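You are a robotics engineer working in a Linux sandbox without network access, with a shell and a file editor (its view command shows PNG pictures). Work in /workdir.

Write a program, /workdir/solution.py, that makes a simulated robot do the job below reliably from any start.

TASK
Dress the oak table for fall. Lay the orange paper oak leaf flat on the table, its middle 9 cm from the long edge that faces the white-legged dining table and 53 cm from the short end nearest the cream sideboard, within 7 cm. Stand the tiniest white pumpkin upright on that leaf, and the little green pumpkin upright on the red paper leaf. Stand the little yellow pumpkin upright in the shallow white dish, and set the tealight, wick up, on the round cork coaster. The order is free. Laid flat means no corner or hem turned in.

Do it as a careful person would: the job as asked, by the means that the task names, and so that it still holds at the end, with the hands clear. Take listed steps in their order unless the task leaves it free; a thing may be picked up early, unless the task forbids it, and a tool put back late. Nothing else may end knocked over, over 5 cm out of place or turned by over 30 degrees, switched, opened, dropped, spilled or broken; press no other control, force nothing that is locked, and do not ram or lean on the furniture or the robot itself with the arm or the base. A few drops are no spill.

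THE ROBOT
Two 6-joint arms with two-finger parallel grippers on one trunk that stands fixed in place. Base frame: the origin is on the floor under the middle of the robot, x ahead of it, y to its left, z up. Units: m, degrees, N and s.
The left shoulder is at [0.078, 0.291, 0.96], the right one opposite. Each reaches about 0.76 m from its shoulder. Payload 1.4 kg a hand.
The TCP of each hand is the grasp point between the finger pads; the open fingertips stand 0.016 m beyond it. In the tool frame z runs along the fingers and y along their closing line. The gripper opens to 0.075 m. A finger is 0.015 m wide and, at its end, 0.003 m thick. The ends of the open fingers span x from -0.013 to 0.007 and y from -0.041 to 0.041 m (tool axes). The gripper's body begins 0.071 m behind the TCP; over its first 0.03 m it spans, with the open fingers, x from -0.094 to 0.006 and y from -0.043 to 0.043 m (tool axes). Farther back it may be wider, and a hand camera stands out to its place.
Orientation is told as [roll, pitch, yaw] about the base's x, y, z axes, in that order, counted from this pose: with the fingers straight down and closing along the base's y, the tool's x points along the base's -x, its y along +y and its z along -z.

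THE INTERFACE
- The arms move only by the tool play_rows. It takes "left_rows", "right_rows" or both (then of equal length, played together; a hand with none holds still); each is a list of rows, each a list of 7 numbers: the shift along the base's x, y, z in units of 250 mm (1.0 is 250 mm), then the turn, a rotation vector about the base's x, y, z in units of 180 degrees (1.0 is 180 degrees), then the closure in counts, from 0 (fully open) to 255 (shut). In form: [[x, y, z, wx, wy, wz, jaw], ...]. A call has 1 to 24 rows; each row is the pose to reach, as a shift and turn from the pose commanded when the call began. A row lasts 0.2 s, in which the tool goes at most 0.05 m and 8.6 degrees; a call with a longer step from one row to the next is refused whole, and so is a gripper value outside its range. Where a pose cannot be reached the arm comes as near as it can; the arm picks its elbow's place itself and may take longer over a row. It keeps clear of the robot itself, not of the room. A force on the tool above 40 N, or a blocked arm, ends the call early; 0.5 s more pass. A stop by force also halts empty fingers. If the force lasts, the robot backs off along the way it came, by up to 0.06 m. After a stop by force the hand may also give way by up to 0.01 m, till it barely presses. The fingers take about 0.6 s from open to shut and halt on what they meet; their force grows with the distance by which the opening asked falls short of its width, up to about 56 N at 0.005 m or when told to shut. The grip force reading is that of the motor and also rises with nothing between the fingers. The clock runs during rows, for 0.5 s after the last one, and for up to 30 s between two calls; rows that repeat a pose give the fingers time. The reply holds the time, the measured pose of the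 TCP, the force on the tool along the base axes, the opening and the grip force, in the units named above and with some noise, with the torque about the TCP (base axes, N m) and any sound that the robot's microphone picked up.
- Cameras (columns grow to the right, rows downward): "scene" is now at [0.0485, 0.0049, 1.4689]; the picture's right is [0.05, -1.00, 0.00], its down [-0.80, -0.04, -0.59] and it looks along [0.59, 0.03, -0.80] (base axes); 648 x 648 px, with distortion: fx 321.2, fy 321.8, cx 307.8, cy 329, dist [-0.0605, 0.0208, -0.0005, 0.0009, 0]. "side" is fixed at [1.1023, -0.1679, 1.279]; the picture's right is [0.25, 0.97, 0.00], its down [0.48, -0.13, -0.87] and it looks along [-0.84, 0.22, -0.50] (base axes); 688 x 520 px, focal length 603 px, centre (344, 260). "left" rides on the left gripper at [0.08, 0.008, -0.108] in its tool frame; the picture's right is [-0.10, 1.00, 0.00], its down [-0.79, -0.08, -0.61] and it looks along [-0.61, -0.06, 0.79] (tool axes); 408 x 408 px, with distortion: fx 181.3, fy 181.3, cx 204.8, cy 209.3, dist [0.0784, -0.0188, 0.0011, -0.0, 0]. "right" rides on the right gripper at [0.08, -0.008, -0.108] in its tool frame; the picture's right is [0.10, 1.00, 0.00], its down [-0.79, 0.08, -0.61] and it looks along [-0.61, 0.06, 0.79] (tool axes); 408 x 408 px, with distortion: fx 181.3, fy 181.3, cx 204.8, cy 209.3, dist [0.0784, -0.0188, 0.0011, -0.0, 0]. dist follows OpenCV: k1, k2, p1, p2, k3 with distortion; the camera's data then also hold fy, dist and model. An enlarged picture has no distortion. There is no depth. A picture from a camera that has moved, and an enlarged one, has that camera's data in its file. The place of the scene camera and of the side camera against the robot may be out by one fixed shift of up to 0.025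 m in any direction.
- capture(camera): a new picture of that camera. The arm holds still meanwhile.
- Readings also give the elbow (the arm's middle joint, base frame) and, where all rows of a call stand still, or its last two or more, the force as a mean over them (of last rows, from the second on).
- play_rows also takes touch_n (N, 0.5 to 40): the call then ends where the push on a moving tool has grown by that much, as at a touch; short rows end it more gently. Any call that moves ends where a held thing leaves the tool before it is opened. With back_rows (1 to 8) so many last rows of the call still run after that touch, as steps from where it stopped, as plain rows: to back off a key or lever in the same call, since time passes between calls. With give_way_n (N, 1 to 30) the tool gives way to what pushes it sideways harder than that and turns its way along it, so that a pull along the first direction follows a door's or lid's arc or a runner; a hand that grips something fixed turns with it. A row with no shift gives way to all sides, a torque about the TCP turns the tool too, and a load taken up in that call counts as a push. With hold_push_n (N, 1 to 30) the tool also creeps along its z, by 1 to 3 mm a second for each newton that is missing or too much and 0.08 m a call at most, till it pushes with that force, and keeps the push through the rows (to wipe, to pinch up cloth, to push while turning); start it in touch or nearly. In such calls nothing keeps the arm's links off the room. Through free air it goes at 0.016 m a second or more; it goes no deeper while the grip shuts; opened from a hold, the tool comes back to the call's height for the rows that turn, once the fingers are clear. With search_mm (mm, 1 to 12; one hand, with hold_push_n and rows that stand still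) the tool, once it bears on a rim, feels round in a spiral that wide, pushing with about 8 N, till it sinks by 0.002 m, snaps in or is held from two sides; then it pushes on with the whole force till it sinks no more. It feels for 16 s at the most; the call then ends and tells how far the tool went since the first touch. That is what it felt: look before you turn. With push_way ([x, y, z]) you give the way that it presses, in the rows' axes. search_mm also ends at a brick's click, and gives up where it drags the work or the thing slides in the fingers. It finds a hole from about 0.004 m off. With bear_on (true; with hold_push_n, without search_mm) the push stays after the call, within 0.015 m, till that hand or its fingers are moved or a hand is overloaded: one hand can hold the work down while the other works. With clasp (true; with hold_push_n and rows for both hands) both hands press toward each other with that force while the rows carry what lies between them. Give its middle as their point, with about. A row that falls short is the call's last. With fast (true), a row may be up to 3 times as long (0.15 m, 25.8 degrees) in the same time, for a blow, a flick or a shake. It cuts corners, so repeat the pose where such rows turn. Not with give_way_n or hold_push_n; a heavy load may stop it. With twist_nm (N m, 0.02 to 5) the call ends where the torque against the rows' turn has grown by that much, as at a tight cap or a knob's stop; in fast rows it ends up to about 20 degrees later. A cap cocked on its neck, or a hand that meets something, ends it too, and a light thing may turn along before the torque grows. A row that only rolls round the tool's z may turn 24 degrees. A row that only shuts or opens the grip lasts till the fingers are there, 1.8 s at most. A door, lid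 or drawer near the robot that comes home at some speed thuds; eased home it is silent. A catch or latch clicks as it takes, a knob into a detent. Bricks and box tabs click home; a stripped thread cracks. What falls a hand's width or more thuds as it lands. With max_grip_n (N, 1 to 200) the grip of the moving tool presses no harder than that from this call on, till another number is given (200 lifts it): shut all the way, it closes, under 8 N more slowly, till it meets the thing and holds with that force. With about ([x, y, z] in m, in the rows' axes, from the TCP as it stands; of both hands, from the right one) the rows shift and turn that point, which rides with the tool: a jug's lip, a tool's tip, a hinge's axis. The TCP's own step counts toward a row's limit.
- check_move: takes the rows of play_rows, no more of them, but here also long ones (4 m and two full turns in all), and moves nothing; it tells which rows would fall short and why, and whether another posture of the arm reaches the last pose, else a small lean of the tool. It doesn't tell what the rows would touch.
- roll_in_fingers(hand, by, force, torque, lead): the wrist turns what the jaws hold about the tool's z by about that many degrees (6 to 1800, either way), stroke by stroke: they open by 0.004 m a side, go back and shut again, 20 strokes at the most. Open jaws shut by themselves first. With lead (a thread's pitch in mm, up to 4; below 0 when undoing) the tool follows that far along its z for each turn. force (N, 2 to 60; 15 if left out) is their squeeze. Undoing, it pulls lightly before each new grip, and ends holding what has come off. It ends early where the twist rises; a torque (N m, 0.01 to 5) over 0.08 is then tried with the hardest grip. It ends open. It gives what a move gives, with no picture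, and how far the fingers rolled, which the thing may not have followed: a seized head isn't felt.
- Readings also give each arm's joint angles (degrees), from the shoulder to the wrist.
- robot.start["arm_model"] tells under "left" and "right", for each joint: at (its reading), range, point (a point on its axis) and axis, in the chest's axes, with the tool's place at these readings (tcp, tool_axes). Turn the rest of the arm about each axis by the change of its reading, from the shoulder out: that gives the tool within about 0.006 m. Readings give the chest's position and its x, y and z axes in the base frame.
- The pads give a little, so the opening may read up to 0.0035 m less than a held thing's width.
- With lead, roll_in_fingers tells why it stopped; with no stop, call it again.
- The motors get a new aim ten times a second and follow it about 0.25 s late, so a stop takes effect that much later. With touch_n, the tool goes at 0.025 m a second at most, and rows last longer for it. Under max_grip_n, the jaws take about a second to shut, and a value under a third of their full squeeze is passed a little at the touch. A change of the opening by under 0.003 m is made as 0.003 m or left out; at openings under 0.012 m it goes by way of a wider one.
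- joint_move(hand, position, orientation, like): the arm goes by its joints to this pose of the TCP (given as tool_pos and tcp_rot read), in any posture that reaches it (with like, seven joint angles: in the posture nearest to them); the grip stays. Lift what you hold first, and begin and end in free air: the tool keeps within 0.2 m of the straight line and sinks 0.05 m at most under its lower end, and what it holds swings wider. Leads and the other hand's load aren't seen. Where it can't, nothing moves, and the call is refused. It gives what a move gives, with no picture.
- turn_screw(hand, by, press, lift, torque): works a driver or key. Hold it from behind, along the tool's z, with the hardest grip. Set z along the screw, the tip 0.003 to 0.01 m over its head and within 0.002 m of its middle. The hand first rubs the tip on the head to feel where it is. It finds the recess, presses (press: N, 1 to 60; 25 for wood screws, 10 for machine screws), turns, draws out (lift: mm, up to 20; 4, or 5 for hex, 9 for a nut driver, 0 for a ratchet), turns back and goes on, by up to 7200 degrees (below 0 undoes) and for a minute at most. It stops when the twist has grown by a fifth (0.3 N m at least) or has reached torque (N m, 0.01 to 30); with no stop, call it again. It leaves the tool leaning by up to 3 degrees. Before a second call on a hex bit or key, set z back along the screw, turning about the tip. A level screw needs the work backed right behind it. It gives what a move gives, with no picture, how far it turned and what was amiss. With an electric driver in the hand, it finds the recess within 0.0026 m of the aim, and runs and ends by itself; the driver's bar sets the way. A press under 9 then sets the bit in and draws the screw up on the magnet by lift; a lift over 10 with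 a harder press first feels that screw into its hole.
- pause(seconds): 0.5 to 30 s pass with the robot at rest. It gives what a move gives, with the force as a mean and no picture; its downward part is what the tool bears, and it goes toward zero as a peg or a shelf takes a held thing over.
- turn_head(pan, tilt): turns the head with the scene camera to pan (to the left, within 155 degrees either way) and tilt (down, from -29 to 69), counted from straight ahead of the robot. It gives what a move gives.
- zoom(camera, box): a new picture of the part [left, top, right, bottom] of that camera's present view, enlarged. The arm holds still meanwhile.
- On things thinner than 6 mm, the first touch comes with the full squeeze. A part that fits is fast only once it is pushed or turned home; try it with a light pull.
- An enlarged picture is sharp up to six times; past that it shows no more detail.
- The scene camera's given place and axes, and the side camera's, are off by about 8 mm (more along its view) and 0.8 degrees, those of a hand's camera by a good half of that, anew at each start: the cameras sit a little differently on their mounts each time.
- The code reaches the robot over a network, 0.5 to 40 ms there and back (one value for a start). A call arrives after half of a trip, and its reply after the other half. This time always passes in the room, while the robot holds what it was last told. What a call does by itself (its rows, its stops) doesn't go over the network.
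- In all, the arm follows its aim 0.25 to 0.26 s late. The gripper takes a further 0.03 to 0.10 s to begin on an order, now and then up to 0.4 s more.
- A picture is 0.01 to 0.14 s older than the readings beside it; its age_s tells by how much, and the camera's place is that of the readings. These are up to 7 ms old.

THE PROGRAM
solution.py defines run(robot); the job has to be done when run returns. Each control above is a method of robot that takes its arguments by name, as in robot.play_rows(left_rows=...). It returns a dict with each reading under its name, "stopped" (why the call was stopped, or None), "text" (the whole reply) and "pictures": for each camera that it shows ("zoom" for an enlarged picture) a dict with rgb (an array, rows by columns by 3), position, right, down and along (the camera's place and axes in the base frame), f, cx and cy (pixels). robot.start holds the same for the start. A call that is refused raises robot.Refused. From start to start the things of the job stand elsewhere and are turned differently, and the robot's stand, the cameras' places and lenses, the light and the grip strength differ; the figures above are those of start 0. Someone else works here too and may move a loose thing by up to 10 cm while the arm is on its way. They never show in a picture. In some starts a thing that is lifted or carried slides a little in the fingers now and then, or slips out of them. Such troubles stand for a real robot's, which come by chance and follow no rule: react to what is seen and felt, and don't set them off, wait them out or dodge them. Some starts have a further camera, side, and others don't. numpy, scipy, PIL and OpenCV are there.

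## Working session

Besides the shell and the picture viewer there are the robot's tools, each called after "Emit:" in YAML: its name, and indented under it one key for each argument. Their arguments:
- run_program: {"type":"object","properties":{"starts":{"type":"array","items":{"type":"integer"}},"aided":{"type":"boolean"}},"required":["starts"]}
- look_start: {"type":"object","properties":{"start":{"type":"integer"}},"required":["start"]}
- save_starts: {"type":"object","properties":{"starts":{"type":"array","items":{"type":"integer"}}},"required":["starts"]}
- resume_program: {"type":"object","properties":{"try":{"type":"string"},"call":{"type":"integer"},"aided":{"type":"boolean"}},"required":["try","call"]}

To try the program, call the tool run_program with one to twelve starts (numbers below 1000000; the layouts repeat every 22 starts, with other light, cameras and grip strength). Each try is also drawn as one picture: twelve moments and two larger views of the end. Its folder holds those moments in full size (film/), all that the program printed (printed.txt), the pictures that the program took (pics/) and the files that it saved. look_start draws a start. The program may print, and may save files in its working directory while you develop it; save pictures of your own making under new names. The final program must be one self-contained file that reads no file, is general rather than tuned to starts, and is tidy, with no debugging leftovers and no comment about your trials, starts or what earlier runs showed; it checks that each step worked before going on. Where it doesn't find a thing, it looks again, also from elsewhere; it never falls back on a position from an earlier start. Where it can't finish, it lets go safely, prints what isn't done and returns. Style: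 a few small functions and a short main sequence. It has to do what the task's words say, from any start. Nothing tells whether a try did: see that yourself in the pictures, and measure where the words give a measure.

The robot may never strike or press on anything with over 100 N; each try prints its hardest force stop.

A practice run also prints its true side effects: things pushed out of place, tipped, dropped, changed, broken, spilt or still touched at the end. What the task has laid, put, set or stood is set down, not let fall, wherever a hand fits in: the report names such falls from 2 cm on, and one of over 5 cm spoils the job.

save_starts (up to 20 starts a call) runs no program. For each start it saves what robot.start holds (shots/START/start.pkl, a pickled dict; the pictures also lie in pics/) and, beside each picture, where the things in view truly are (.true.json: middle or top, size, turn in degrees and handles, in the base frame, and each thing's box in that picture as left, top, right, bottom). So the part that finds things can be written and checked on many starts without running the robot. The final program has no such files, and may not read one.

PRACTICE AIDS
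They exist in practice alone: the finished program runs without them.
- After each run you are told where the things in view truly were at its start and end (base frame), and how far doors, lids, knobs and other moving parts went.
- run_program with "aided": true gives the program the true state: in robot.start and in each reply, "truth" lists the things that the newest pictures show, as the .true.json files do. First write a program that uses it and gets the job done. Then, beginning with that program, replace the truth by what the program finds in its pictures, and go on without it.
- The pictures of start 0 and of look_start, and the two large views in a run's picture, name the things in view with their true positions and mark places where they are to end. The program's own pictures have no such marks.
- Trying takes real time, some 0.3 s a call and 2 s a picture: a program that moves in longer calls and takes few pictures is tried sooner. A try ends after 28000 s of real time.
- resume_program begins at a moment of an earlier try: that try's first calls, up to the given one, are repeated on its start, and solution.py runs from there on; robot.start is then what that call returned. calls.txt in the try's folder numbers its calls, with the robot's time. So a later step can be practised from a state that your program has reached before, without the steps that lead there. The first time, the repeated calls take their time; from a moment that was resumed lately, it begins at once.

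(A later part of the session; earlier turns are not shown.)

```bash
cd /workdir && sed -n 520,981p main.py
```

```text
        return self.places[name]

    def shifted(self, by):
        places = {name: place + by for name, place in self.places.items()}
        return self._replace(places=places, corner=self.corner + by, clutter=self.clutter + by)

    def changed(self, name, place):
        return self._replace(places={**self.places, name: place})

    def obstacles(self, but=None):
        things = [place + shape_of(name) for name, place in self.places.items()
                  if name != but and name in SOLIDS + ('dish',)]
        return cKDTree(np.concatenate([self.clutter, PLATFORM, *things]), balanced_tree=False)

    def off_base(self, name):
        """How far a thing is from where it belongs; infinite if either is not seen."""
        base = JOBS[name].base
        if name not in self.places or base not in (*self.places, 'leaf spot'):
            return np.inf
        return norm(flat(self.place(name) - self.place(base)))

    def open_jobs(self):
        return [name for name, job in JOBS.items() if self.off_base(name) > job.within or name in self.stems]


def best_of(sightings):
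    """One place for each thing; a patch goes to the kind that it fits best."""
    places = {}
    for (quality, place), name in sorted(sightings, key=lambda each: -each[0].quality):
        taken = any(norm(flat(place - other)) < 0.03 and JOBS.get(name, JOBS['oak leaf']).base != rival
                    and JOBS.get(rival, JOBS['oak leaf']).base != name for rival, (_, other) in places.items())
        if name not in places and not taken and quality > 0.55 and norm(place[:2]) < 0.95:
            places[name] = Sighting(quality, place)
    return places


class Head:
    """The head camera, whose stated place is corrected by what the hand cameras see."""

    def __init__(self, robot):
        self.robot, self.pan = robot, robot.start['head pan, tilt'][0]
        self.shift, self.frame, self.from_hand = np.zeros(3), None, {}

    def view(self, box=(0, 0, 648, 648), aside=0):
        self.robot.turn_head(pan=self.pan + aside, tilt=54)
        picture = self.robot.zoom(camera='scene', box=[float(side) for side in box])['pictures']['zoom']
        return View(picture, self.shift, turn(2, self.pan) @ [0.55, 0, TABLE])

    def find_things(self):
        """Looks ahead, then closer and to both sides, until all things are clearly seen."""
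        sightings, wide = [], (110, 110, 538, 538)
        for box, aside in ((wide, 0), ((90, 180, 370, 460), 0), ((280, 180, 560, 460), 0), (wide, 25), (wide, -25)):
            view = self.view(box, aside)
            sightings += [(Sighting(quality - abs(aside) / 250, place), name)
                          for name in KINDS for quality, place in view.find(name)]
            best = best_of(sightings)
            if len(best) == len(KINDS) and min(quality for quality, _ in best.values()) > 0.7:
                break
        if not best:
            raise Trouble('nothing of the job is to be seen')
        places = {name: place for name, (_, place) in best.items()}
        for name, job in JOBS.items():
            if {name, job.base} <= set(places) and norm(flat(places[name] - places[job.base])) < 0.05:
                toward_eye = view.eye - places[name]
                places[name] = places[name] + toward_eye * job.seat / toward_eye[2]
        return places

    def face_work(self):
        """Turns to the things, and measures its height over them by the size of the dish."""
        places = self.find_things()
        self.pan = float(heading(np.mean([*places.values()], 0)))
        if 'dish' in places:
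            pixel = np.clip(self.view().project(places['dish']), 75, 573)
            close = self.view([*(pixel - 75), *(pixel + 75)])
            dish = close.spot('dish', places['dish'], 0.05, 0.7, height_doubt=1.0)
            if dish is not None:
                self.shift[2] += np.clip(TABLE + KINDS['dish'].level - dish[2], -0.035, 0.035)

    def survey(self):
        """The scene as it stands, brought into line with what a hand has just seen of it."""
        places, whole = self.find_things(), self.view()
        if self.frame is None:
            corner, axes = table_frame(whole, np.array([*places.values()]))
            self.frame = corner - flat(self.shift), axes
        corner, axes = self.frame[0] + flat(self.shift), self.frame[1]
        scene = Scene(places, {}, corner, axes, clutter_in(whole, corner, axes, places))
        for name, seen in self.from_hand.items():
            if name in places and norm(gap := flat(seen - places[name])) < 0.07:
                self.shift, scene = self.shift + gap, scene.shifted(gap)
        self.from_hand = {}
        return scene


# ------------------------------------------------------------------ planning

PLATFORM = np.mgrid[0.035:0.156:0.01, -0.405:0.406:0.01, 0.793:0.894:0.02].reshape(3, -1).T
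FINGERTIP = np.array([-0.003, 0, 0.016])
HOVER, ROOMY, TIGHT = 0.09, 0.012, 0.002
MOST_TRIES = 8
SEARCH = np.array([(0.08, 0.06), (0.12, 0.26), (0.12, 0.5), (0.3, 0.1), (0.28, 0.36)])

# How a hand works on a thing: the point of the tool that meets it, that point's height over the
# thing's foot, the fingers' opening and the tilts and rolls of the hand that are of use.
Hold = namedtuple('Hold', 'point height opening tilts rolls')
Stances = namedtuple('Stances', 'tcp axes room merit')
# A planned step; `start` and `end` are poses of the tool, `goal` is where the thing's foot ends.
Step = namedtuple('Step', 'merit room action side name hold start end goal')
CHANCE = np.random.default_rng(0)


def grasp_of(name):
    if name == 'tealight':
        return Hold(np.array([-0.002, 0, 0.010]), 0.010, 0.06, np.r_[0:40:5, 40:58:2], [0])
    return Hold(np.array([-0.002, 0, 0.003]), KINDS[name].level + 0.001, OPEN,
                np.r_[-40:40:5, 40:62:2], [0, -15, 15, -30, 30])


def press_of(name):
    rolls = [0] if name == 'oak leaf' else [0, -45, 45, -70, 70, -90, 90]
    return Hold(FINGERTIP, KINDS[name].height, 0, np.r_[5:40:5, 40:74:2], rolls)


def hand_spheres(opening):
    """The fingers, the body, the wrist and the camera as rows of x, y, z, radius in tool axes."""
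    finger = [(x, out, z, radius) for z, out, radius, spread in (
        (0.013, 0.002, 0.003, (-0.010, 0.004)), (-0.003, 0.004, 0.004, (-0.014, 0.002)),
        (-0.02, 0.006, 0.006, (-0.03, -0.015, 0)), (-0.04, 0.010, 0.009, (-0.055, -0.028, -0.003)),
        (-0.058, 0.013, 0.013, (-0.081, -0.044, -0.007))) for x in spread]
    spheres = [(x, side * (opening / 2 + out), z, radius) for x, out, z, radius in finger for side in (-1, 1)]
    spheres += [(x, y, -0.086, 0.016) for x in (-0.078, -0.044, -0.01) for y in (-0.027, 0.027)]
    spheres += [(-0.044, 0, -0.125, 0.037), (-0.044, 0, -0.166, 0.04)]
    spheres += [(x, 0, -0.12, 0.009) for x in (0.015, 0.04, 0.06)]
    return np.array(spheres + [(x, y, z, 0.012) for x, z in ((0.083, -0.112), (0.09, -0.121)) for y in (-0.01, 0.01)])


def room_at(side, tcp, axes, spheres, obstacles):
    """For each pose, the least of the gaps to the table and to obstacles and of the spare reach."""
    joints, spare = joints_for(side, tcp, axes)
    centres = tcp[:, None] + spheres[:, :3] @ axes.transpose(0, 2, 1)
    radii = spheres[:, 3] + 0.02 * norm(spheres[:, :3], axis=1)
    over_table = (centres[..., 2] - radii - TABLE)[:, spheres[:, 2] < -0.03].min(1)
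    room = np.minimum(np.minimum(spare + 0.005, over_table), 2 * ROOMY)
    room[((joints < JOINT_LOW) | (joints > JOINT_HIGH)).any(1)] = -1
    alive = room > 0
    elbow, pitch_joint, _ = links(side, joints[alive])
    forearm = pitch_joint[:, None] + np.linspace(0, 1, 6)[:, None] * (elbow - pitch_joint)[:, None]
    gaps = obstacles.query(np.concatenate([centres[alive], forearm], 1), distance_upper_bound=0.07)[0]
    room[alive] = np.minimum(room[alive], (gaps - np.r_[radii, np.full(6, 0.04)]).min(1))
    return room


def way_out(axes):
    """The direction in which a hand comes and goes: along its fingers, but steeply."""
    lean = flat(-axes[..., 2])
    lean = lean * np.minimum(1, 0.45 / np.maximum(norm(lean, axis=-1, keepdims=True), 1e-9))
    return lean + UP * np.sqrt(1 - (lean ** 2).sum(-1, keepdims=True))


def stances(side, foot, hold, obstacles):
    """The clear poses at a thing among all tilts, rolls and swings of the hand.

    A little chance in their merit keeps a second attempt from being just like the first.
    """
    tilt, roll, swing = np.reshape(np.meshgrid(hold.tilts, hold.rolls, np.arange(-110, 111, 10)), (3, -1))
    axes = attitude(heading(foot - SHOULDERS[side]) + swing, tilt, roll)
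    tcp = foot + hold.height * UP - axes @ hold.point
    room, spheres = np.ones(len(tcp)), hand_spheres(hold.opening)
    for back in np.linspace(0, HOVER, 4):
        clear = room >= TIGHT
        room[clear] = np.minimum(room[clear], room_at(
            side, (tcp + back * way_out(axes))[clear], axes[clear], spheres, obstacles))
    strain = 6e-5 * (abs(tilt - 20) + abs(roll)) + 3e-5 * abs(swing) + 7e-4 * CHANCE.random(len(tcp))
    merit = room - 0.6 * np.maximum(room - ROOMY, 0) - strain
    return Stances(*(part[room >= TIGHT] for part in (tcp, axes, room, merit)))


def foot_of(scene, name):
    return scene.place(name) - KINDS[name].level * UP


def route(side, name, hold, start, end, obstacles):
    """The lowest clear way for a held thing between two poses, straight or by a detour; or None."""
    spheres = np.r_[hand_spheres(2 * KINDS[name].radius), [[*hold.point, KINDS[name].radius * 0.9]]]
    across = np.cross(unit(end[0] - start[0]), UP)

    def room(one, other, count=12):
        return room_at(side, *between(one, other, count), spheres, obstacles).min()

    for lift in (0.04, 0.07, 0.10, 0.13):
        first, last = (within_reach(side, (tcp + lift * UP, axes)) for tcp, axes in (start, end))
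        tcp, axes = (part[1] for part in between(first, last, 3))
        needed = np.clip(room(first, last, 2) - 0.002, TIGHT, ROOMY)
        for aside in (0, 0.04, -0.04, 0.08, -0.08, 0.12, -0.12):
            middle = tcp + aside * across, axes
            if min(room(first, middle), room(middle, last)) >= needed:
                return [first, middle, last]
    return None


def plan_carry(scene, name, goal, slack=0):
    """The best way to carry a thing so that it stays upright, or comes as near to it as can be."""
    hold, obstacles, steps = grasp_of(name), scene.obstacles(but=name), []
    stem = scene.stems.get(name, UP)
    for side, shoulder in SHOULDERS.items():
        starts = stances(side, foot_of(scene, name), hold, obstacles)
        for short in np.arange(0, slack + 0.001, 0.007) if len(starts.tcp) else ():
            spot = goal + short * unit(flat(shoulder - goal))
            ends = stances(side, spot, hold, obstacles)
            lean = angle_of((stem @ starts.axes) @ (UP @ ends.axes).T)
            merits = starts.merit[:, None], ends.merit[None]
            total = np.minimum(*merits) + 0.2 * np.add(*merits) - 6e-4 * lean - 0.1 * short - 18 * short ** 2
            total[lean > angle_of(stem[2]) + 3] = -np.inf
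            if np.isfinite(total).any():
                here, there = np.unravel_index(total.argmax(), total.shape)
                steps.append(Step(total.max(), min(starts.room[here], ends.room[there]), carry, side, name, hold,
                                  (starts.tcp[here], starts.axes[here]), (ends.tcp[there], ends.axes[there]), spot))
    return next((step for step in best_first(steps)
                 if route(step.side, name, hold, step.start, step.end, obstacles)), None)


def plan_slide(scene, name, goal, slack=0):
    """The best way to slide a flat thing under the shut fingertips, which press ahead of its middle."""
    hold, obstacles, foot, steps = press_of(name), scene.obstacles(but=name), foot_of(scene, name), []
    ahead, radius = unit(goal - foot), KINDS[name].radius
    for side in SHOULDERS:
        tcp, axes, room, merit = stances(side, foot + 0.35 * radius * ahead, hold, obstacles)
        for short in np.unique(np.linspace(0, slack, 4)) if len(tcp) else ():
            way = np.linspace(0, 1, 10)[1:, None] * (goal - short * ahead - foot)
            beside = obstacles.query(foot + way[3:] + 0.004 * UP)[0].min() - radius
            rooms = [room_at(side, tcp + by, axes, hand_spheres(0), obstacles) for by in way[::2]]
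            least = np.minimum(np.min([room, *rooms], 0), beside + TIGHT)
            total = least + merit - room - 0.25 * short
            best = total.argmax()
            steps.append(Step(total[best], least[best], slide, side, name, hold, (tcp[best], axes[best]),
                              (tcp[best] + way[-1], axes[best]), foot + way[-1]))
    return next(iter(best_first(steps)), None)


def best_first(steps):
    return sorted((step for step in steps if step and step.room >= TIGHT), key=lambda step: -step.merit)


def plan_job(scene, name):
    job = JOBS[name]
    if np.isinf(scene.off_base(name)) or job.base in scene.open_jobs():
        return None
    goal = flat(scene.place(job.base)) + (TABLE + job.seat) * UP
    if name == 'oak leaf':
        return plan_slide(scene, name, goal, job.slack)
    if any(norm(flat(scene.places[other] - goal)) < KINDS[name].radius + KINDS[other].radius
           for other in SOLIDS if other != name and other in scene.places):
        return None
    return plan_carry(scene, name, goal, job.slack)


def free_spots(scene, name):
    """Bare places on the table for a thing; first those that are near it and easy for both arms."""
    spots = scene.corner + np.mgrid[0.07:0.45:0.03, 0.07:0.7:0.03].reshape(2, -1).T @ scene.axes
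    gaps = [norm(flat(spots - place), axis=1) - KINDS[other].radius
            for other, place in scene.places.items() if other != name]
    gaps += [scene.obstacles(but=name).query(spots)[0] - 0.02]
    from_here = norm(flat(spots - scene.place(name)), axis=1)
    reach = np.max([norm(flat(spots - shoulder), axis=1) for shoulder in SHOULDERS.values()], 0)
    free = (np.min(gaps, 0) > KINDS[name].radius + 0.025) & (from_here > 0.03)
    return spots[free][np.argsort((from_here + 2 * np.maximum(reach, 0.62))[free])]


def plan_help(scene, name, helpers):
    """A move after which a job can be done: the thing into reach, or another out of the way."""
    if np.isinf(scene.off_base(name)) or JOBS[name].base in scene.open_jobs():
        return None
    for helper in sorted(helpers, key=lambda other: other != name):
        if helper != name and not plan_job(scene.changed(helper, -UP), name):
            continue
        steps = []
        for spot in free_spots(scene, helper)[:50]:
            step = plan_carry(scene, helper, spot)
            if not step and helper == 'tealight':
                step = plan_slide(scene, helper, spot)
            then = step and plan_job(scene.changed(helper, spot + KINDS[helper].level * UP), name)
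            if then:
                steps.append(step._replace(merit=step.merit + then.merit + (step.action is carry)))
            if len(steps) == 8:
                break
        if steps:
            return best_first(steps)[0]
    return None


def next_step(scene, tries):
    """The first job with ample room, else the roomiest, else a move that makes one possible."""
    movable = [name for name in JOBS if name in scene.places and tries[name] < MOST_TRIES]
    jobs, tight = [name for name in scene.open_jobs() if name in movable], []
    for name in jobs:
        step = plan_job(scene, name)
        if step and step.room >= ROOMY:
            return step
        tight += [step] if step else []
    if tight:
        return max(tight, key=lambda step: step.room)
    helpers = [name for name in movable if name in SOLIDS]
    return next(filter(None, (plan_help(scene, name, helpers) for name in jobs)), None)


# ------------------------------------------------------------------ doing


def backed(pose, distance):
    return pose[0] + distance * way_out(pose[1]), pose[1]


def close_in(arm, head, scene, step, stops, tries):
    """Nears a thing look by look; returns by how much it stands off where it was planned.

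    A thing that the head keeps finding in its place is trusted to be there when a look fails.
    """
    (tcp, axes), planned, gap = step.start, scene.place(step.name), np.zeros(3)
    arm.opening = step.hold.opening
    arm.unfold(*backed(step.start, HOVER))
    for back in stops:
        if back < HOVER:
            arm.line(backed((tcp + gap, axes), back), stride=0.015)
        seen = arm.look().spot(step.name, planned + gap, 0.07 if back == HOVER else 0.02)
        gap = gap if seen is None else seen - planned
        lost = seen is None and tries < (5 if back == HOVER else 3)
        if lost or norm(flat(gap)) > 0.028 or joints_for(arm.side, tcp + gap, axes)[1] < -0.008:
            head.from_hand = {} if seen is None else {step.name: seen}
            arm.line(backed(arm.pose(), HOVER - back))
            raise Trouble(f'the {step.name} is not where it was thought to be')
    head.shift += flat(gap)
    return gap


def pick_up(arm, name, tcp, axes):
    if name == 'tealight':
        arm.line((tcp + 0.009 * UP, axes), stride=0.008)
        arm.feel_down(0.021)
        arm.line((flat(tcp) + (arm.pose()[0][2] + 0.002) * UP, axes))
    else:
        arm.line((tcp, axes), stride=0.008)
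    arm.set_fingers(0)
    if not 1.5 < arm.width() / KINDS[name].radius < 2.3:
        arm.set_fingers(OPEN)
        arm.line(backed(arm.pose(), HOVER), stride=0.015)
        raise Trouble(f'the fingers missed the {name}')


def bring(arm, scene, step, end):
    """Carries the held thing over its goal, and follows the dish if that has been moved.

    Returns the pose at which to set it down, which is where it stood if the way is barred.
    """
    start = here = arm.pose()
    into_dish, way_back = norm(flat(step.goal - scene.places.get('dish', 0))) < 0.045, []
    for _ in range(3):
        way = route(arm.side, step.name, step.hold, here, end, scene.obstacles(but=step.name))
        if way is None:
            break
        arm.line(way[0], stride=0.01)
        arm.line(*way[1:], stride=0.02)
        if not arm.holds():
            raise Trouble(f'the {step.name} has slipped out')
        seen = arm.look().spot('dish', scene.place('dish'), 0.14, 0.45) if into_dish else None
        gap = np.zeros(3) if seen is None else flat(seen - scene.place('dish'))
        here, end, way_back = end, (end[0] + gap, end[1]), way[::-1] + way_back
        if norm(gap) < 0.025:
            return end
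        scene = scene.changed('dish', scene.place('dish') + gap)
        spheres, obstacles = hand_spheres(step.hold.opening), scene.obstacles(but=step.name)
        if room_at(arm.side, *between(end, end, 1), spheres, obstacles)[0] < 0:
            break
    if way_back:
        arm.line(*way_back, stride=0.02)
    return start


def set_down(arm, hold, tcp, axes):
    arm.line((tcp + 0.012 * UP, axes), stride=0.008)
    arm.feel_down(0.05)
    arm.set_fingers(hold.opening)
    arm.line(backed(arm.pose(), HOVER), stride=0.012)


def carry(arm, head, scene, step, tries):
    stops = (HOVER, 0.04) if step.name == 'tealight' else (HOVER, 0.04, 0.025)
    gap = close_in(arm, head, scene, step, stops, tries)
    pick_up(arm, step.name, step.start[0] + gap, step.start[1])
    end = step.end[0] + flat(gap) + (arm.pose()[0] - step.start[0]) * UP, step.end[1]
    set_down(arm, step.hold, *bring(arm, scene.shifted(gap), step, end))


def slide(arm, head, scene, step, tries):
    gap = close_in(arm, head, scene, step, (HOVER, 0.04) if step.name in SOLIDS else (), tries)
    (start, axes), (end, _) = step.start, step.end
    arm.line((start + gap + 0.018 * UP, axes), stride=0.01)
    if not arm.feel_down(0.05):
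        raise Trouble(f'the fingers did not meet the {step.name}')
    pressing = flat(gap) + (arm.pose()[0][2] - 0.008) * UP
    arm.line((flat(start) + pressing, axes), (flat(end) + pressing, axes), stride=0.008, free=False)
    arm.line((arm.pose()[0] + HOVER * UP, axes), stride=0.012)


def look_over(arms, scene, point, height):
    """The view of a hand from some height over a point of the table; None if neither gets there."""
    hold = Hold(np.zeros(3), height, OPEN, np.r_[-20:50:5], [0])
    for arm in sorted(arms.values(), key=lambda arm: norm(point - SHOULDERS[arm.side])):
        tcp, axes, _, merit = stances(arm.side, flat(point) + TABLE * UP, hold, scene.obstacles())
        if len(tcp):
            try:
                arm.unfold(tcp[merit.argmax()], axes[merit.argmax()])
                return arm.look()
            finally:
                arm.park()
    return None


def align(head, arms):
    """Lets a hand see one of the things, for the head camera's measures to be set by."""
    head.face_work()
    scene = head.survey()
    for name in (name for name in ('dish', 'coaster', *SOLIDS) if name in scene.places):
        view = look_over(arms, scene, scene.place(name), 0.12)
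        if view and (seen := view.spot(name, scene.place(name), 0.15)) is not None:
            head.from_hand = {name: seen}
            return


def take_stock(head, arms, before):
    """Surveys the table, and looks with the hands for what the head does not find."""
    scene = head.survey()
    spots = [place for name, place in before.items() if name not in scene.places]
    for spot in spots + [*scene.corner + SEARCH @ scene.axes]:
        missing = [name for name in KINDS if name not in scene.places]
        if missing and (view := look_over(arms, scene, spot, 0.15)):
            known = [(Sighting(2, place), name) for name, place in scene.places.items()]
            found = best_of(known + [(each, name) for name in missing for each in view.find(name, None, 0.01)])
            for name in set(found) & set(missing):
                scene = scene.changed(name, flat(found[name].place) + (TABLE + KINDS[name].level) * UP)
    before.update(scene.places)
    return scene


def attempt(robot, action, *arguments):
    try:
        return action(*arguments)
    except (Trouble, robot.Refused) as trouble:
        print(f'Trouble: {trouble}')
        return None


def run(robot):
    head, arms = Head(robot), {side: Arm(robot, side) for side in SHOULDERS}
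    for arm in arms.values():
        attempt(robot, arm.check_camera)
    attempt(robot, align, head, arms)
    tries, seen = Counter(), {}
    while (scene := attempt(robot, take_stock, head, arms, seen)) and (step := next_step(scene, tries)):
        tries[step.name] += 1
        attempt(robot, step.action, arms[step.side], head, scene, step, tries[step.name])
        attempt(robot, arms[step.side].park)
    left = scene.open_jobs() if scene else JOBS
    print(f'Not in place: {", ".join(left)}.' if left else 'The table is dressed.')
```

```bash
cd /workdir && cat debug.py exp_tip.py && cat tools/t18.py tools/ed.py tools/res.py tools/show.py tools/lg.sh && ls runs | tail -40
```

```text
# ================= dev only =================
import time as _time, pickle as _pickle
np.set_printoptions(precision=1, suppress=True, linewidth=200)
_NAMES={'little yellow pumpkin':'yellow pumpkin','little green pumpkin':'green pumpkin','tiny white pumpkin':'white pumpkin','tealight':'tealight','white candle dish':'dish','coaster':'coaster','paper oak leaf':'oak leaf','red paper leaf':'red leaf'}
_T={}; _R=[None]; _log=open('log.txt','w')
def _p(*a): print(*a,file=_log,flush=True)
class _Robot:
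    def __init__(s,r): s.r=r; s.start=r.start; s.Refused=r.Refused; s.n=0; s.t=0; s.pics=[]
    def __getattr__(s,k):
        f=getattr(s.r,k)
        def g(**kw):
            r=f(**kw); s.n+=1; s.t=r.get('time',s.t)
            for t in r.get('truth',()) or ():
                if t['name'] in _NAMES and 'centre' in t: _T[_NAMES[t['name']]]=(np.array(t['centre']),t.get('tilt'))
            if r.get('stopped'): _p('  STOPPED',s.n,r['stopped'][:90])
            if 'sound' in r and r['sound']: _p('  SOUND',s.n,r['sound'])
            if k=='zoom': s.last=r['pictures']['zoom']
            return r
        return g
def _wrap(owner,name,after):
    f=getattr(owner,name) if owner else globals()[name]
    def g(*a,**k):
        r=f(*a,**k); after(r,*a,**k); return r
    setattr(owner,name,g) if owner else globals().__setitem__(name,g)
def _at(): return f'[{_R[0].n} {_R[0].t:.0f}s]'
def _err(n,p): return ((p-_T[n][0])[:2]*1000).round(0) if n in _T else ''
def _survey(sc,head):
    _p(_at(),'survey shift',head.shift*1000,' '.join(f"{n[:3]}{_err(n,p)}" for n,p in sc.places.items()),'MISSING',[n for n in KINDS if n not in sc.places],'off',{n[:3]:round(min(sc.off_base(n),9)*1000) for n in JOBS},'tilts',{n[:3]:t[1] for n,t in _T.items() if t[1]})
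_wrap(Head,'survey',_survey)
def _step(st,sc,tries):
    if st:
        z=st.start[1][:,2]; _p(_at(),'STEP',st.action.__name__,st.name,st.side,f'room {st.room*1000:.0f} tilt {np.degrees(np.arccos(-z[2])):.0f} roll {np.degrees(np.arctan2(st.start[1][2,1],-st.start[1][2,0])):.0f}','from',st.start[0]*1000,'to',st.goal*1000)
_wrap(None,'next_step',_step)
def _follow(r,arm,way,stride=0.03,free=True):
    want=pose_of(arm.side,np.array(way[-1])); p=arm.pose()
    _p(_at(),'   move' if free else '   touch',f'z {p[0][2]*1000:.1f}','err',(p[0]-want[0])*1000,'dq',(arm.joints()-way[-1]).round(2).tolist(),'F',arm.reply[arm.side+'_wrist_force'],f'w {arm.width()*1000:.1f}')
_wrap(Arm,'follow',_follow)
_wrap(Arm,'set_fingers',lambda r,arm,o:_p(_at(),'  fingers',o,f'w {arm.width()*1000:.1f}',arm.reply[arm.side+'_grip_force'],'fr',arm.friction.round(2).tolist()))
_wrap(Arm,'feel_down',lambda r,arm,*a,**k:_p(_at(),'  felt',r,f'z {arm.pose()[0][2]*1000:.1f}'))
_wrap(None,'mount_error',lambda r,*a:_p(_at(),'  mount',None if r is None else r*1000))
def _spot(r,v,name,expected,*a,**k):
    _p(_at(),'  spot',name,None if r is None else ((r-expected)*1000,f'dz {(r[2]-TABLE-KINDS[name].level)*1000:.1f}','vs true',_err(name,r)),'q',[round(float(s.quality),2) for s in v.find(name,expected,0.011)][:1] if r is None or _VERBOSE else '')
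_VERBOSE=True
_wrap(View,'spot',_spot)
_run=run
def run(robot):
    _R[0]=_Robot(robot); t=_time.time()
    _run(_R[0]); _p('real',_time.time()-t)
_print=print
def print(*a,**k):
    _print(*a,**k)
    if 'file' not in k: _print('PRINT',*a,file=_log,flush=True)


def run(robot):
    robot=_R[0]=_Robot(robot)
    head, arms = Head(robot), {side: Arm(robot, side) for side in SHOULDERS}
    for arm in arms.values(): attempt(robot, arm.check_camera)
    attempt(robot, align, head, arms)
    rng=np.random.default_rng(int(robot.start['right_tool_pos'][0]*1e4)+int(robot.start['left_tool_pos'][0]*1e4)); D=[]; axis={n:UP for n in SOLIDS[1:]}
    def zooms(scene):
        whole=head.view()
        for n in SOLIDS[1:]:
            if n in scene.places:
                px=np.clip(whole.project(scene.place(n)),54,594)
                pic=robot.zoom(camera='scene',box=[float(x) for x in (*(px-54),*(px+54))])['pictures']['zoom']
                D.append(dict(name=n,pic=pic,shift=head.shift.copy(),place=scene.place(n),axis=axis[n],true=_T.get(n)))
    scene=take_stock(head,arms,{}); zooms(scene)
    for n in SOLIDS[1:]*2:
        if n not in scene.places: continue
        for _ in range(8):
            th=rng.choice([50,70,90]); stem=turn(2,rng.uniform(0,360))@turn(1,th)@UP
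            goal=foot_of(scene,n) if n!='green pumpkin' else flat(scene.place('red leaf'))+TABLE*UP
            step=plan_carry(scene._replace(stems={n:stem}),n,goal)
            if step and step.room>.008 and (step.end[1]@step.start[1].T@stem)[2]>.97: break
        else: continue
        _step(step,scene,0)
        attempt(robot,carry,arms[step.side],head,scene,step,1); attempt(robot,arms[step.side].park)
        axis[n]=step.end[1]@step.start[1].T@axis[n]
        scene=take_stock(head,arms,{}); _p('TIP',n,th,'axis',(axis[n]*100).round(),'expected',angle_of(axis[n][2]).round(),'true',_T[n][1]); zooms(scene)
        if _T[n][1]<5: axis[n]=UP
    _pickle.dump(D,open('data.pkl','wb'))
from pic import *; import main as M, pickle
from main import *
np.set_printoptions(precision=2,suppress=True)
def stem_of(view,name,place):
    kind=KINDS[name]; scale=view.focal*kind.radius/norm(place-view.eye)
    def normals(pixels):
        rays=view.rays(pixels)
        aside=(view.eye+rays*(rays@(place-view.eye))[:,None]-place)/(0.93*kind.radius)
        return aside-rays*np.sqrt(np.maximum(1-(aside**2).sum(1,keepdims=True),0))
    grey=view.tone[...,2]
    ribs=cv2.GaussianBlur(grey,(0,0),scale/40)-cv2.GaussianBlur(grey,(0,0),scale/12)
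    pixels=np.argwhere(norm(np.dstack(np.indices(grey.shape)[::-1])-view.project(place),axis=2)<0.72*scale)[:,::-1]
    down,right=(part[pixels[:,1],pixels[:,0]] for part in np.gradient(ribs))
    planes=unit(np.cross(normals(pixels),normals(pixels+unit(np.c_[-down,right]))))
    strength=np.hypot(down,right); strength=np.minimum(strength,np.percentile(strength,80))**2; weight=strength
    for _ in range(6):
        axis=np.linalg.eigh(planes.T@(planes*weight[:,None]))[1][:,0]
        weight=strength/(1+(planes@axis/0.2)**2)
    toward=unit(view.eye-place); axis=axis*np.sign(axis@toward)
    skin=np.median(view.tone[pixels[:,1],pixels[:,0]],0)
    out=[]
    for sign in (1,-1):
        pts=place+sign*axis*np.linspace(0.7*kind.depth,kind.height-kind.level,6)[:,None,None]+np.mgrid[-.004:.0041:.002,-.004:.0041:.002,-.004:.0041:.002].reshape(3,-1).T
        t=view.sample(view.tone,pts,0).reshape(-1,3)
        odd=np.minimum(norm((t-skin)*[1,1,.3],axis=1),norm(t*[1,1,.3],axis=1))
        out.append((np.percentile(norm((t-skin)*[1,1,.3],axis=1),70),np.percentile(odd,70),np.percentile(t[:,2],20)-skin[2]))
    return axis,axis@toward,np.array(out).T.ravel()
seen=set()
for s in (1,11,13,17):
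    for d in pickle.load(open(f'/workdir/runs/015_start{s}/data.pkl','rb')):
        key=(s,d['name'],d['true'][1],tuple(d['true'][0]))
        if key in seen: continue
        seen.add(key); v=View(d['pic'],d['shift'],d['place']); p=v.spot(d['name'],d['place'],.03,.4,.002)
        if p is None: print(s,d['name'],d['true'][1],'NONE'); continue
        a,c,o=stem_of(v,d['name'],p); tr=d['true'][1]; exp=d['axis'] if tr>5 else UP
        sg=np.sign(a@exp); print(s,d['name'][:3],'true',tr,'est',angle_of(sg*a[2]).round(),'err',angle_of(abs(a@exp)).round(),'sign',int(sg),'face',c.round(2),o)
s=open('/workdir/main.py').read()
def rep(a,b,count=1):
    global s
    assert s.count(a)==count,(s.count(a),a[:80])
    s=s.replace(a,b)
def block(start,end,new):
    global s
    i=s.index(start); j=s.index(end,i+1) if end else len(s)
    s=s[:i]+new+s[j:]
def save(): open('/workdir/main.py','w').write(s)
"""one line per try from the debug log"""
import sys,glob,re
for d in sorted(glob.glob(f'/workdir/runs/{sys.argv[1]}_*'),key=lambda x:int(x.split('start')[1])):
    L=open(d+'/log.txt').read().split('\n'); out=[]
    for l in L:
        if m:=re.search(r'STEP (\w+) (\w+)( \w+)? (left|right) room (\d+) tilt (\d+) roll (-?\d+)',l): out.append(f"{m[2][:3]}{'~' if m[1]=='slide' else ''}.{m[4][0]}{m[6]}"+(f'r{m[7]}' if int(m[7]) else '')+(f'({m[5]})' if int(m[5])<12 else ''))
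        elif 'Trouble' in l: out.append('!'+('slip' if 'left the tool' in l else 'moved' if 'not where' in l else l[15:60]))
        elif 'felt False' in l: out.append('?nofeel')
        elif 'SOUND' in l: out.append('SOUND')
        elif 'MISSING' in l and 'MISSING []' not in l: out.append('miss'+re.search(r'MISSING (\[.*?\])',l)[1])
    sv=[l for l in L if 'survey' in l]
    print(d.split('/')[-1][4:],' '.join(out),'|',re.sub("[' ]",'',sv[-1].split(' off ')[1]) if sv else '')
"""show.py run:x,y,z:colour:first:count ...  hand pictures near a point, with patch outlines"""
from pic import *; import main as M
from mont import mont
ims=[];labs=[]
for arg in sys.argv[1:]:
    run,T,col,first,cnt=arg.split(':'); T=np.array(eval(T)); n=0
    for f in pics(run):
        if 'zoom' not in f or int(f.split('/')[-1][:3])<int(first): continue
        p=loadpic(f)
        if p['position'][2]>1.05 or np.linalg.norm(p['position']-T)>0.25: continue
        v=M.View(p,0,T); c=np.clip(v.project(T).astype(int),80,327)
        im=p['rgb'][...,::-1].copy(); im=cv2.resize(im,None,fx=2,fy=2,interpolation=cv2.INTER_CUBIC)
        for x in v.patches(col):
            for q in M.outline_of(x): cv2.circle(im,(int(q[0]*2+1),int(q[1]*2+1)),0,(0,0,255),-1)
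        cv2.circle(im,tuple(int(x) for x in v.project(T)*2),2,(0,255,0),-1)
        ims.append(im[c[1]*2-160:c[1]*2+160,c[0]*2-160:c[0]*2+160]); labs.append(run.split('start')[1]+f[-13:-9]); n+=1
        if n==int(cnt): break
mont(ims,4,320,'/workdir/view/a.png',labs)
#!/bin/sh
# short log of a run: no move lines
grep -v -e '  move' -e '  touch' -e ' mount' /workdir/runs/$1/log.txt | sed -e 's/array//g' -e "s/'//g" -e 's/  */ /g' -e 's/ fr \[.*//' -e 's/MISSING \[\] //' -e 's/ tilts {}//' | cut -c1-${2:-200}
002_start1
004_start0
005_start0
006_start0
007_start1
007_start10
007_start15
007_start19
007_start36
007_start4
007_start43
007_start6
008_start0
009_start1
010_start1
011_start0
012_start10
012_start15
012_start19
012_start36
013_start10
013_start15
013_start19
013_start20
013_start21
014_start10
014_start12
014_start14
014_start19
014_start2
014_start20
014_start3
014_start4
014_start6
014_start9
015_start1
015_start11
015_start13
015_start17
```

```bash
cd /workdir && cat tools/pic.py tools/mont.py && ls runs/014_start12 runs/014_start12/pics | head -60 && grep -h "spot white" runs/01[345]*/log.txt | sed -e 's/array//g' | cut -c1-170 | head -90
```

```text
import json,glob,cv2,numpy as np,sys
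sys.path.insert(0,'/workdir')
def pics(run): return sorted(f for f in glob.glob(f'/workdir/runs/{run}/pics/*.png'))
def loadpic(f):
    j=json.load(open(f[:-4]+'.json')); d={k:(np.array(v) if isinstance(v,list) else v) for k,v in j.items()}; d['rgb']=cv2.imread(f)[...,::-1].copy(); return d
import sys,cv2,numpy as np
def mont(files,cols,size,out,labels=None):
    ims=[]
    for i,f in enumerate(files):
        im=cv2.imread(f) if isinstance(f,str) else f
        if im is None: im=np.zeros((size,size,3),np.uint8)
        s=size/max(im.shape[:2]); im=cv2.resize(im,None,fx=s,fy=s,interpolation=cv2.INTER_AREA if s<1 else cv2.INTER_CUBIC)
        c=np.zeros((size,size,3),np.uint8); c[:im.shape[0],:im.shape[1]]=im[:size,:size]
        lab=labels[i] if labels else (f[-28:] if isinstance(f,str) else str(i))
        cv2.putText(c,lab,(3,14),0,0.45,(0,255,0),1)
        ims.append(c)
    while len(ims)%cols: ims.append(np.zeros_like(ims[0]))
    cv2.imwrite(out,np.vstack([np.hstack(ims[i:i+cols]) for i in range(0,len(ims),cols)]))
if __name__=='__main__':
    mont(sys.argv[4:],int(sys.argv[2]),int(sys.argv[3]),sys.argv[1])
runs/014_start12:
calls.txt
film
film.png
log.txt
pics
printed.txt
solution.py

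runs/014_start12/pics:
000_left.json
000_left.png
000_right.json
000_right.png
000_scene.json
000_scene.png
000_side.json
000_side.png
005_zoom.json
005_zoom.png
008_zoom.json
008_zoom.png
012_zoom.json
012_zoom.png
017_zoom.json
017_zoom.png
021_zoom.json
021_zoom.png
024_zoom.json
024_zoom.png
026_zoom.json
026_zoom.png
029_zoom.json
029_zoom.png
031_zoom.json
031_zoom.png
033_zoom.json
033_zoom.png
035_zoom.json
035_zoom.png
039_zoom.json
039_zoom.png
046_zoom.json
046_zoom.png
048_zoom.json
048_zoom.png
052_zoom.json
052_zoom.png
055_zoom.json
055_zoom.png
057_zoom.json
057_zoom.png
065_zoom.json
065_zoom.png
067_zoom.json
067_zoom.png
071_zoom.json
071_zoom.png
074_zoom.json
074_zoom.png
[63 107s]   spot white pumpkin (([2.7, 0.5, 4.3]), 'dz 4.8', 'vs true', ([-0., -7.])) q [1.0]
[65 109s]   spot white pumpkin (([-0.9,  4. ,  1. ]), 'dz 5.8', 'vs true', ([-1., -3.])) q [1.0]
[67 110s]   spot white pumpkin (([ 1.2,  1.1, -0.5]), 'dz 5.3', 'vs true', ([ 0., -2.])) q [0.96]
[131 185s]   spot white pumpkin (([ 5.5,  4.7, -5.6]), 'dz -5.9', 'vs true', ([-1., -6.])) q [0.96]
[133 187s]   spot white pumpkin (([1.5, 1.2, 1.8]), 'dz -4.1', 'vs true', ([ 0., -4.])) q [0.96]
[135 188s]   spot white pumpkin (([ 1.4, -0.3, -0.1]), 'dz -4.2', 'vs true', ([ 1., -5.])) q [1.0]
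[62 106s]   spot white pumpkin (([-0.1, 19.9,  6.6]), 'dz 6.8', 'vs true', ([-2., 13.])) q [0.88]
[64 108s]   spot white pumpkin None q [0.96]
[75 136s]   spot white pumpkin (([ 1. , 16.5,  7.6]), 'dz 7.5', 'vs true', ([-0.,  9.])) q [0.96]
[77 138s]   spot white pumpkin (([-1.3, -2.6,  0.4]), 'dz 7.9', 'vs true', ([-2.,  7.])) q [0.92]
[79 140s]   spot white pumpkin (([ 0.7, -1.2, -0.7]), 'dz 7.2', 'vs true', ([-1.,  5.])) q [1.0]
[128 196s]   spot white pumpkin (([-2.1, -0.1,  4.2]), 'dz 3.6', 'vs true', ([-0.,  3.])) q [0.96]
[130 197s]   spot white pumpkin (([-0.4,  3.9, -1.2]), 'dz 2.4', 'vs true', ([-0.,  7.])) q [1.0]
[132 199s]   spot white pumpkin (([-0.4,  0.2,  0. ]), 'dz 2.4', 'vs true', ([-1.,  7.])) q [0.92]
[117 198s]   spot white pumpkin (([-0.8,  6.5, 16. ]), 'dz 15.8', 'vs true', ([-5.,  5.])) q [0.96]
[119 199s]   spot white pumpkin (([-1.8,  0.8, -1.2]), 'dz 14.6', 'vs true', ([-7.,  6.])) q [0.96]
[121 200s]   spot white pumpkin (([ 3. ,  1. , -0.8]), 'dz 13.8', 'vs true', ([-4.,  7.])) q [0.96]
[140 223s]   spot white pumpkin (([-7.1, -2.6, -3.9]), 'dz -3.3', 'vs true', ([-8.,  4.])) q [1.0]
[142 224s]   spot white pumpkin (([ 4. , -2.4, -0.4]), 'dz -3.8', 'vs true', ([-4.,  2.])) q [0.96]
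[144 225s]   spot white pumpkin (([-0.5,  1.3,  0.7]), 'dz -3.0', 'vs true', ([-5.,  3.])) q [0.96]
[161 265s]   spot white pumpkin (([ 3.7, -4.6, 13.9]), 'dz 14.3', 'vs true', ([5., 3.])) q [0.96]
[163 266s]   spot white pumpkin (([ 1.8,  3.1, -2.6]), 'dz 11.7', 'vs true', ([7., 6.])) q [0.96]
[165 267s]   spot white pumpkin (([ 0.5,  2.7, -1.1]), 'dz 10.6', 'vs true', ([8., 9.])) q [1.0]
[124 192s]   spot white pumpkin (([-1.8,  1. , 13.2]), 'dz 12.9', 'vs true', ([-2.,  1.])) q [1.0]
[126 194s]   spot white pumpkin (([-0.6, -1.3, -1.3]), 'dz 11.6', 'vs true', ([-3., -0.])) q [1.0]
[128 195s]   spot white pumpkin (([ 0.3, -0.1, -1.2]), 'dz 10.4', 'vs true', ([-3., -0.])) q [1.0]
[129 186s]   spot white pumpkin (([-3.3,  1.5, -5.7]), 'dz -6.1', 'vs true', ([-0., -6.])) q [1.0]
[131 188s]   spot white pumpkin (([-0.7,  1.5,  2.3]), 'dz -3.8', 'vs true', ([-1., -5.])) q [1.0]
[133 189s]   spot white pumpkin (([1.9, 0.4, 0.6]), 'dz -3.3', 'vs true', ([ 1., -4.])) q [1.0]
[142 229s]   spot white pumpkin (([-8.4,  2.1,  2.6]), 'dz 2.7', 'vs true', ([-3., -0.])) q [0.96]
[144 231s]   spot white pumpkin (([-0.1,  3.5,  0.2]), 'dz 2.8', 'vs true', ([-3.,  3.])) q [0.92]
[146 232s]   spot white pumpkin (([ 2.9,  3.8, -2.4]), 'dz 0.5', 'vs true', ([0., 7.])) q [0.88]
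[62 108s]   spot white pumpkin (([ 3.5, 23.3,  3. ]), 'dz 3.2', 'vs true', ([ 2., 16.])) q [0.79]
[64 110s]   spot white pumpkin (([-3.9, -8.1,  3.9]), 'dz 7.1', 'vs true', ([-2.,  8.])) q [0.96]
[66 112s]   spot white pumpkin (([ 2.9,  7.5, -9.6]), 'dz -2.5', 'vs true', ([ 1., 16.])) q [0.71]
[93 152s]   spot white pumpkin (([  7.2,  -8.9, -11. ]), 'dz -10.5', 'vs true', ([ 8., -9.])) q [0.92]
[95 153s]   spot white pumpkin (([ 2.4, 10.8, -0.2]), 'dz -10.7', 'vs true', ([11.,  2.])) q [0.71]
[97 155s]   spot white pumpkin (([-6.1, -1.3,  6.6]), 'dz -4.1', 'vs true', ([5., 0.])) q [0.71]
[107 169s]   spot white pumpkin (([-2.7,  0.3, -7.4]), 'dz -7.0', 'vs true', ([ 2., -1.])) q [1.0]
[109 171s]   spot white pumpkin None q [0.92]
[140 248s]   spot white pumpkin (([-2.6, -3.4, -1.8]), 'dz -0.9', 'vs true', ([-0., -4.])) q [0.92]
[142 250s]   spot white pumpkin (([ 5.2, -8.7, -2.1]), 'dz -3.0', 'vs true', ([  5., -13.])) q [0.83]
[144 251s]   spot white pumpkin (([-0.1,  3. ,  3. ]), 'dz 0.0', 'vs true', ([  5., -10.])) q [0.96]
[146 233s]   spot white pumpkin (([16. , 14.9, -3.1]), 'dz -3.6', 'vs true', ([15., 18.])) q [0.96]
[148 235s]   spot white pumpkin (([-6.6, -3.3,  4. ]), 'dz 0.5', 'vs true', ([ 8., 14.])) q [0.83]
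[150 236s]   spot white pumpkin (([4.7, 1.8, 1.4]), 'dz 1.8', 'vs true', ([13., 16.])) q [0.75]
[215 381s]   spot white pumpkin (([2.6, 8.9, 7.2]), 'dz 7.0', 'vs true', ([3., 8.])) q [1.0]
[217 382s]   spot white pumpkin (([-1.9, -1.2, -0.2]), 'dz 6.8', 'vs true', ([1., 7.])) q [1.0]
[219 383s]   spot white pumpkin (([-3.1, -1.6,  0.9]), 'dz 7.7', 'vs true', ([-2.,  6.])) q [1.0]
[49 73s]   spot white pumpkin (([-20.1, -13.2,  -1.4]), 'dz -1.3', 'vs true', ([-1.,  5.])) q [1.0]
[51 75s]   spot white pumpkin (([ -9.1, -12.1,  -2.4]), 'dz -3.7', 'vs true', ([7., 3.])) q [0.96]
[132 194s]   spot white pumpkin (([ 1.3,  3.5, -3. ]), 'dz -3.0', 'vs true', ([-2.,  8.])) q [1.0]
[134 195s]   spot white pumpkin (([-0.2,  1.3, -0.3]), 'dz -3.3', 'vs true', ([-2.,  9.])) q [1.0]
[136 196s]   spot white pumpkin (([-0.5,  0.7, -0.3]), 'dz -3.6', 'vs true', ([-3., 10.])) q [1.0]
[47 69s]   spot white pumpkin (([-5.1, 32. , -3.1]), 'dz -3.5', 'vs true', ([-7., 13.])) q [0.71]
[115 179s]   spot white pumpkin (([-0.6,  2.6,  4.5]), 'dz 4.1', 'vs true', ([-2., -5.])) q [0.79]
[117 180s]   spot white pumpkin None q [0.75]
[49 69s]   spot white pumpkin None q [0.04]
[148 219s]   spot white pumpkin (([ 55.1, -16.8, -31.8]), 'dz -32.5', 'vs true', ([ 64., -11.])) q [0.62]
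[49 79s]   spot white pumpkin (([ -9.2, -30.5, -12.6]), 'dz -13.1', 'vs true', ([-16., -16.])) q [0.75]
[114 183s]   spot white pumpkin (([ 2.1, 13.4, 14.2]), 'dz 13.8', 'vs true', ([ 1., 10.])) q [0.92]
[116 185s]   spot white pumpkin (([-0.1,  8.7, -4.2]), 'dz 9.5', 'vs true', ([ 1., 19.])) q [0.79]
[118 186s]   spot white pumpkin (([ 6. ,  8.9, -4. ]), 'dz 5.5', 'vs true', ([ 7., 28.])) q [0.79]
```

```bash
cd /workdir && grep "spot white" runs/015*/log.txt runs/014*/log.txt runs/013*/log.txt| sed -e 's/array//g' | grep -e None -e 'q \[0.[0-8]' | cut -c1-170; grep "STEP carry white" runs/01[345]*/log.txt | cut -c1-170
```

```text
runs/015_start11/log.txt:[47 69s]   spot white pumpkin (([-5.1, 32. , -3.1]), 'dz -3.5', 'vs true', ([-7., 13.])) q [0.71]
runs/015_start11/log.txt:[115 179s]   spot white pumpkin (([-0.6,  2.6,  4.5]), 'dz 4.1', 'vs true', ([-2., -5.])) q [0.79]
runs/015_start11/log.txt:[117 180s]   spot white pumpkin None q [0.75]
runs/015_start13/log.txt:[49 69s]   spot white pumpkin None q [0.04]
runs/015_start13/log.txt:[148 219s]   spot white pumpkin (([ 55.1, -16.8, -31.8]), 'dz -32.5', 'vs true', ([ 64., -11.])) q [0.62]
runs/015_start17/log.txt:[49 79s]   spot white pumpkin (([ -9.2, -30.5, -12.6]), 'dz -13.1', 'vs true', ([-16., -16.])) q [0.75]
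runs/015_start17/log.txt:[116 185s]   spot white pumpkin (([-0.1,  8.7, -4.2]), 'dz 9.5', 'vs true', ([ 1., 19.])) q [0.79]
runs/015_start17/log.txt:[118 186s]   spot white pumpkin (([ 6. ,  8.9, -4. ]), 'dz 5.5', 'vs true', ([ 7., 28.])) q [0.79]
runs/014_start2/log.txt:[146 232s]   spot white pumpkin (([ 2.9,  3.8, -2.4]), 'dz 0.5', 'vs true', ([0., 7.])) q [0.88]
runs/014_start20/log.txt:[62 108s]   spot white pumpkin (([ 3.5, 23.3,  3. ]), 'dz 3.2', 'vs true', ([ 2., 16.])) q [0.79]
runs/014_start20/log.txt:[66 112s]   spot white pumpkin (([ 2.9,  7.5, -9.6]), 'dz -2.5', 'vs true', ([ 1., 16.])) q [0.71]
runs/014_start3/log.txt:[95 153s]   spot white pumpkin (([ 2.4, 10.8, -0.2]), 'dz -10.7', 'vs true', ([11.,  2.])) q [0.71]
runs/014_start3/log.txt:[97 155s]   spot white pumpkin (([-6.1, -1.3,  6.6]), 'dz -4.1', 'vs true', ([5., 0.])) q [0.71]
runs/014_start4/log.txt:[109 171s]   spot white pumpkin None q [0.92]
runs/014_start4/log.txt:[142 250s]   spot white pumpkin (([ 5.2, -8.7, -2.1]), 'dz -3.0', 'vs true', ([  5., -13.])) q [0.83]
runs/014_start6/log.txt:[148 235s]   spot white pumpkin (([-6.6, -3.3,  4. ]), 'dz 0.5', 'vs true', ([ 8., 14.])) q [0.83]
runs/014_start6/log.txt:[150 236s]   spot white pumpkin (([4.7, 1.8, 1.4]), 'dz 1.8', 'vs true', ([13., 16.])) q [0.75]
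runs/013_start20/log.txt:[62 106s]   spot white pumpkin (([-0.1, 19.9,  6.6]), 'dz 6.8', 'vs true', ([-2., 13.])) q [0.88]
runs/013_start20/log.txt:[64 108s]   spot white pumpkin None q [0.96]
runs/013_start15/log.txt:[60 95s] STEP carry white pumpkin left room 24 tilt 35 roll 0 from [648.9 160.8 803.8] to [ 472.6 -131.8  780. ]
runs/013_start19/log.txt:[128 177s] STEP carry white pumpkin left room 24 tilt 20 roll 0 from [438.2 333.5 803.8] to [524.5 127.8 780. ]
runs/013_start20/log.txt:[59 93s] STEP carry white pumpkin right room 24 tilt 20 roll 0 from [485.3 -15.6 804.3] to [ 475.4 -188.5  780. ]
runs/013_start20/log.txt:[72 123s] STEP carry white pumpkin right room 24 tilt 30 roll 0 from [570.9 -35.7 803.4] to [ 475.9 -188.8  780. ]
runs/013_start21/log.txt:[125 183s] STEP carry white pumpkin right room 24 tilt 20 roll 0 from [443.8 -90.8 803.6] to [ 422.8 -202.2  780. ]
runs/014_start10/log.txt:[114 186s] STEP carry white pumpkin right room 24 tilt 35 roll 0 from [598.5 -27.3 803.2] to [ 639. -120.  780.]
runs/014_start12/log.txt:[137 210s] STEP carry white pumpkin left room 24 tilt 30 roll 0 from [591.7 116.8 804.2] to [ 474.8 -119.9  780. ]
runs/014_start12/log.txt:[158 251s] STEP carry white pumpkin right room 23 tilt 20 roll 0 from [523.2  -6.9 804.5] to [ 472. -124.  780.]
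runs/014_start14/log.txt:[121 181s] STEP carry white pumpkin right room 24 tilt 20 roll 0 from [ 518.7 -170.1  803.8] to [ 385.2 -235.   780. ]
runs/014_start19/log.txt:[126 177s] STEP carry white pumpkin left room 24 tilt 20 roll 0 from [448.1 336.2 803.7] to [505.9 162.6 780. ]
runs/014_start2/log.txt:[139 215s] STEP carry white pumpkin right room 24 tilt 20 roll 0 from [487.2  13.7 804.2] to [ 436.5 -133.1  780. ]
runs/014_start20/log.txt:[59 94s] STEP carry white pumpkin right room 24 tilt 15 roll 0 from [484.9 -15.5 804.6] to [ 480.2 -187.7  780. ]
runs/014_start3/log.txt:[90 138s] STEP carry white pumpkin right room 24 tilt 25 roll 0 from [542.3 -28.2 804.4] to [ 477.3 -119.9  780. ]
runs/014_start4/log.txt:[104 155s] STEP carry white pumpkin right room 24 tilt 35 roll 0 from [597.3 -25.8 803.7] to [ 481.1 -171.1  780. ]
runs/014_start4/log.txt:[137 234s] STEP carry white pumpkin left room 24 tilt 40 roll 0 from [565.6  20.1 803.9] to [ 480.5 -170.4  780. ]
runs/014_start6/log.txt:[143 219s] STEP carry white pumpkin right room 24 tilt 20 roll 0 from [513.5 -40.  803.6] to [ 432.4 -180.6  780. ]
runs/014_start9/log.txt:[212 369s] STEP carry white pumpkin right room 24 tilt 20 roll 0 from [ 506.7 -126.6  804. ] to [ 432.3 -209.4  780. ]
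runs/015_start1/log.txt:[45 57s] STEP carry white pumpkin left room 11 tilt 52 roll 0 from [419.   42.6 802.4] to [422.3  44.1 780.1]
runs/015_start1/log.txt:[128 176s] STEP carry white pumpkin right room 24 tilt 5 roll 180 from [383.2  18.9 805.1] to [382.4  20.5 780. ]
runs/015_start11/log.txt:[44 55s] STEP carry white pumpkin right room 24 tilt 40 roll 0 from [ 450.7 -109.6  802.6] to [ 450.3 -106.2  779.6]
runs/015_start11/log.txt:[112 166s] STEP carry white pumpkin right room 24 tilt 40 roll 15 from [449.4 -98.2 802.6] to [450.7 -95.  779.6]
runs/015_start13/log.txt:[45 56s] STEP carry white pumpkin right room 16 tilt 50 roll 0 from [490.4 -37.5 802. ] to [493.8 -38.7 779.6]
runs/015_start13/log.txt:[145 208s] STEP carry white pumpkin right room 23 tilt 40 roll 15 from [498.5 -40.7 802.4] to [502.  -41.2 779.3]
runs/015_start17/log.txt:[45 58s] STEP carry white pumpkin left room 24 tilt 46 roll 15 from [411.1 -76.9 802.2] to [409.  -79.8 779.5]
runs/015_start17/log.txt:[111 172s] STEP carry white pumpkin right room 24 tilt 42 roll 0 from [412.5 -99.6 802.4] to [415.2 -97.3 779.5]
```

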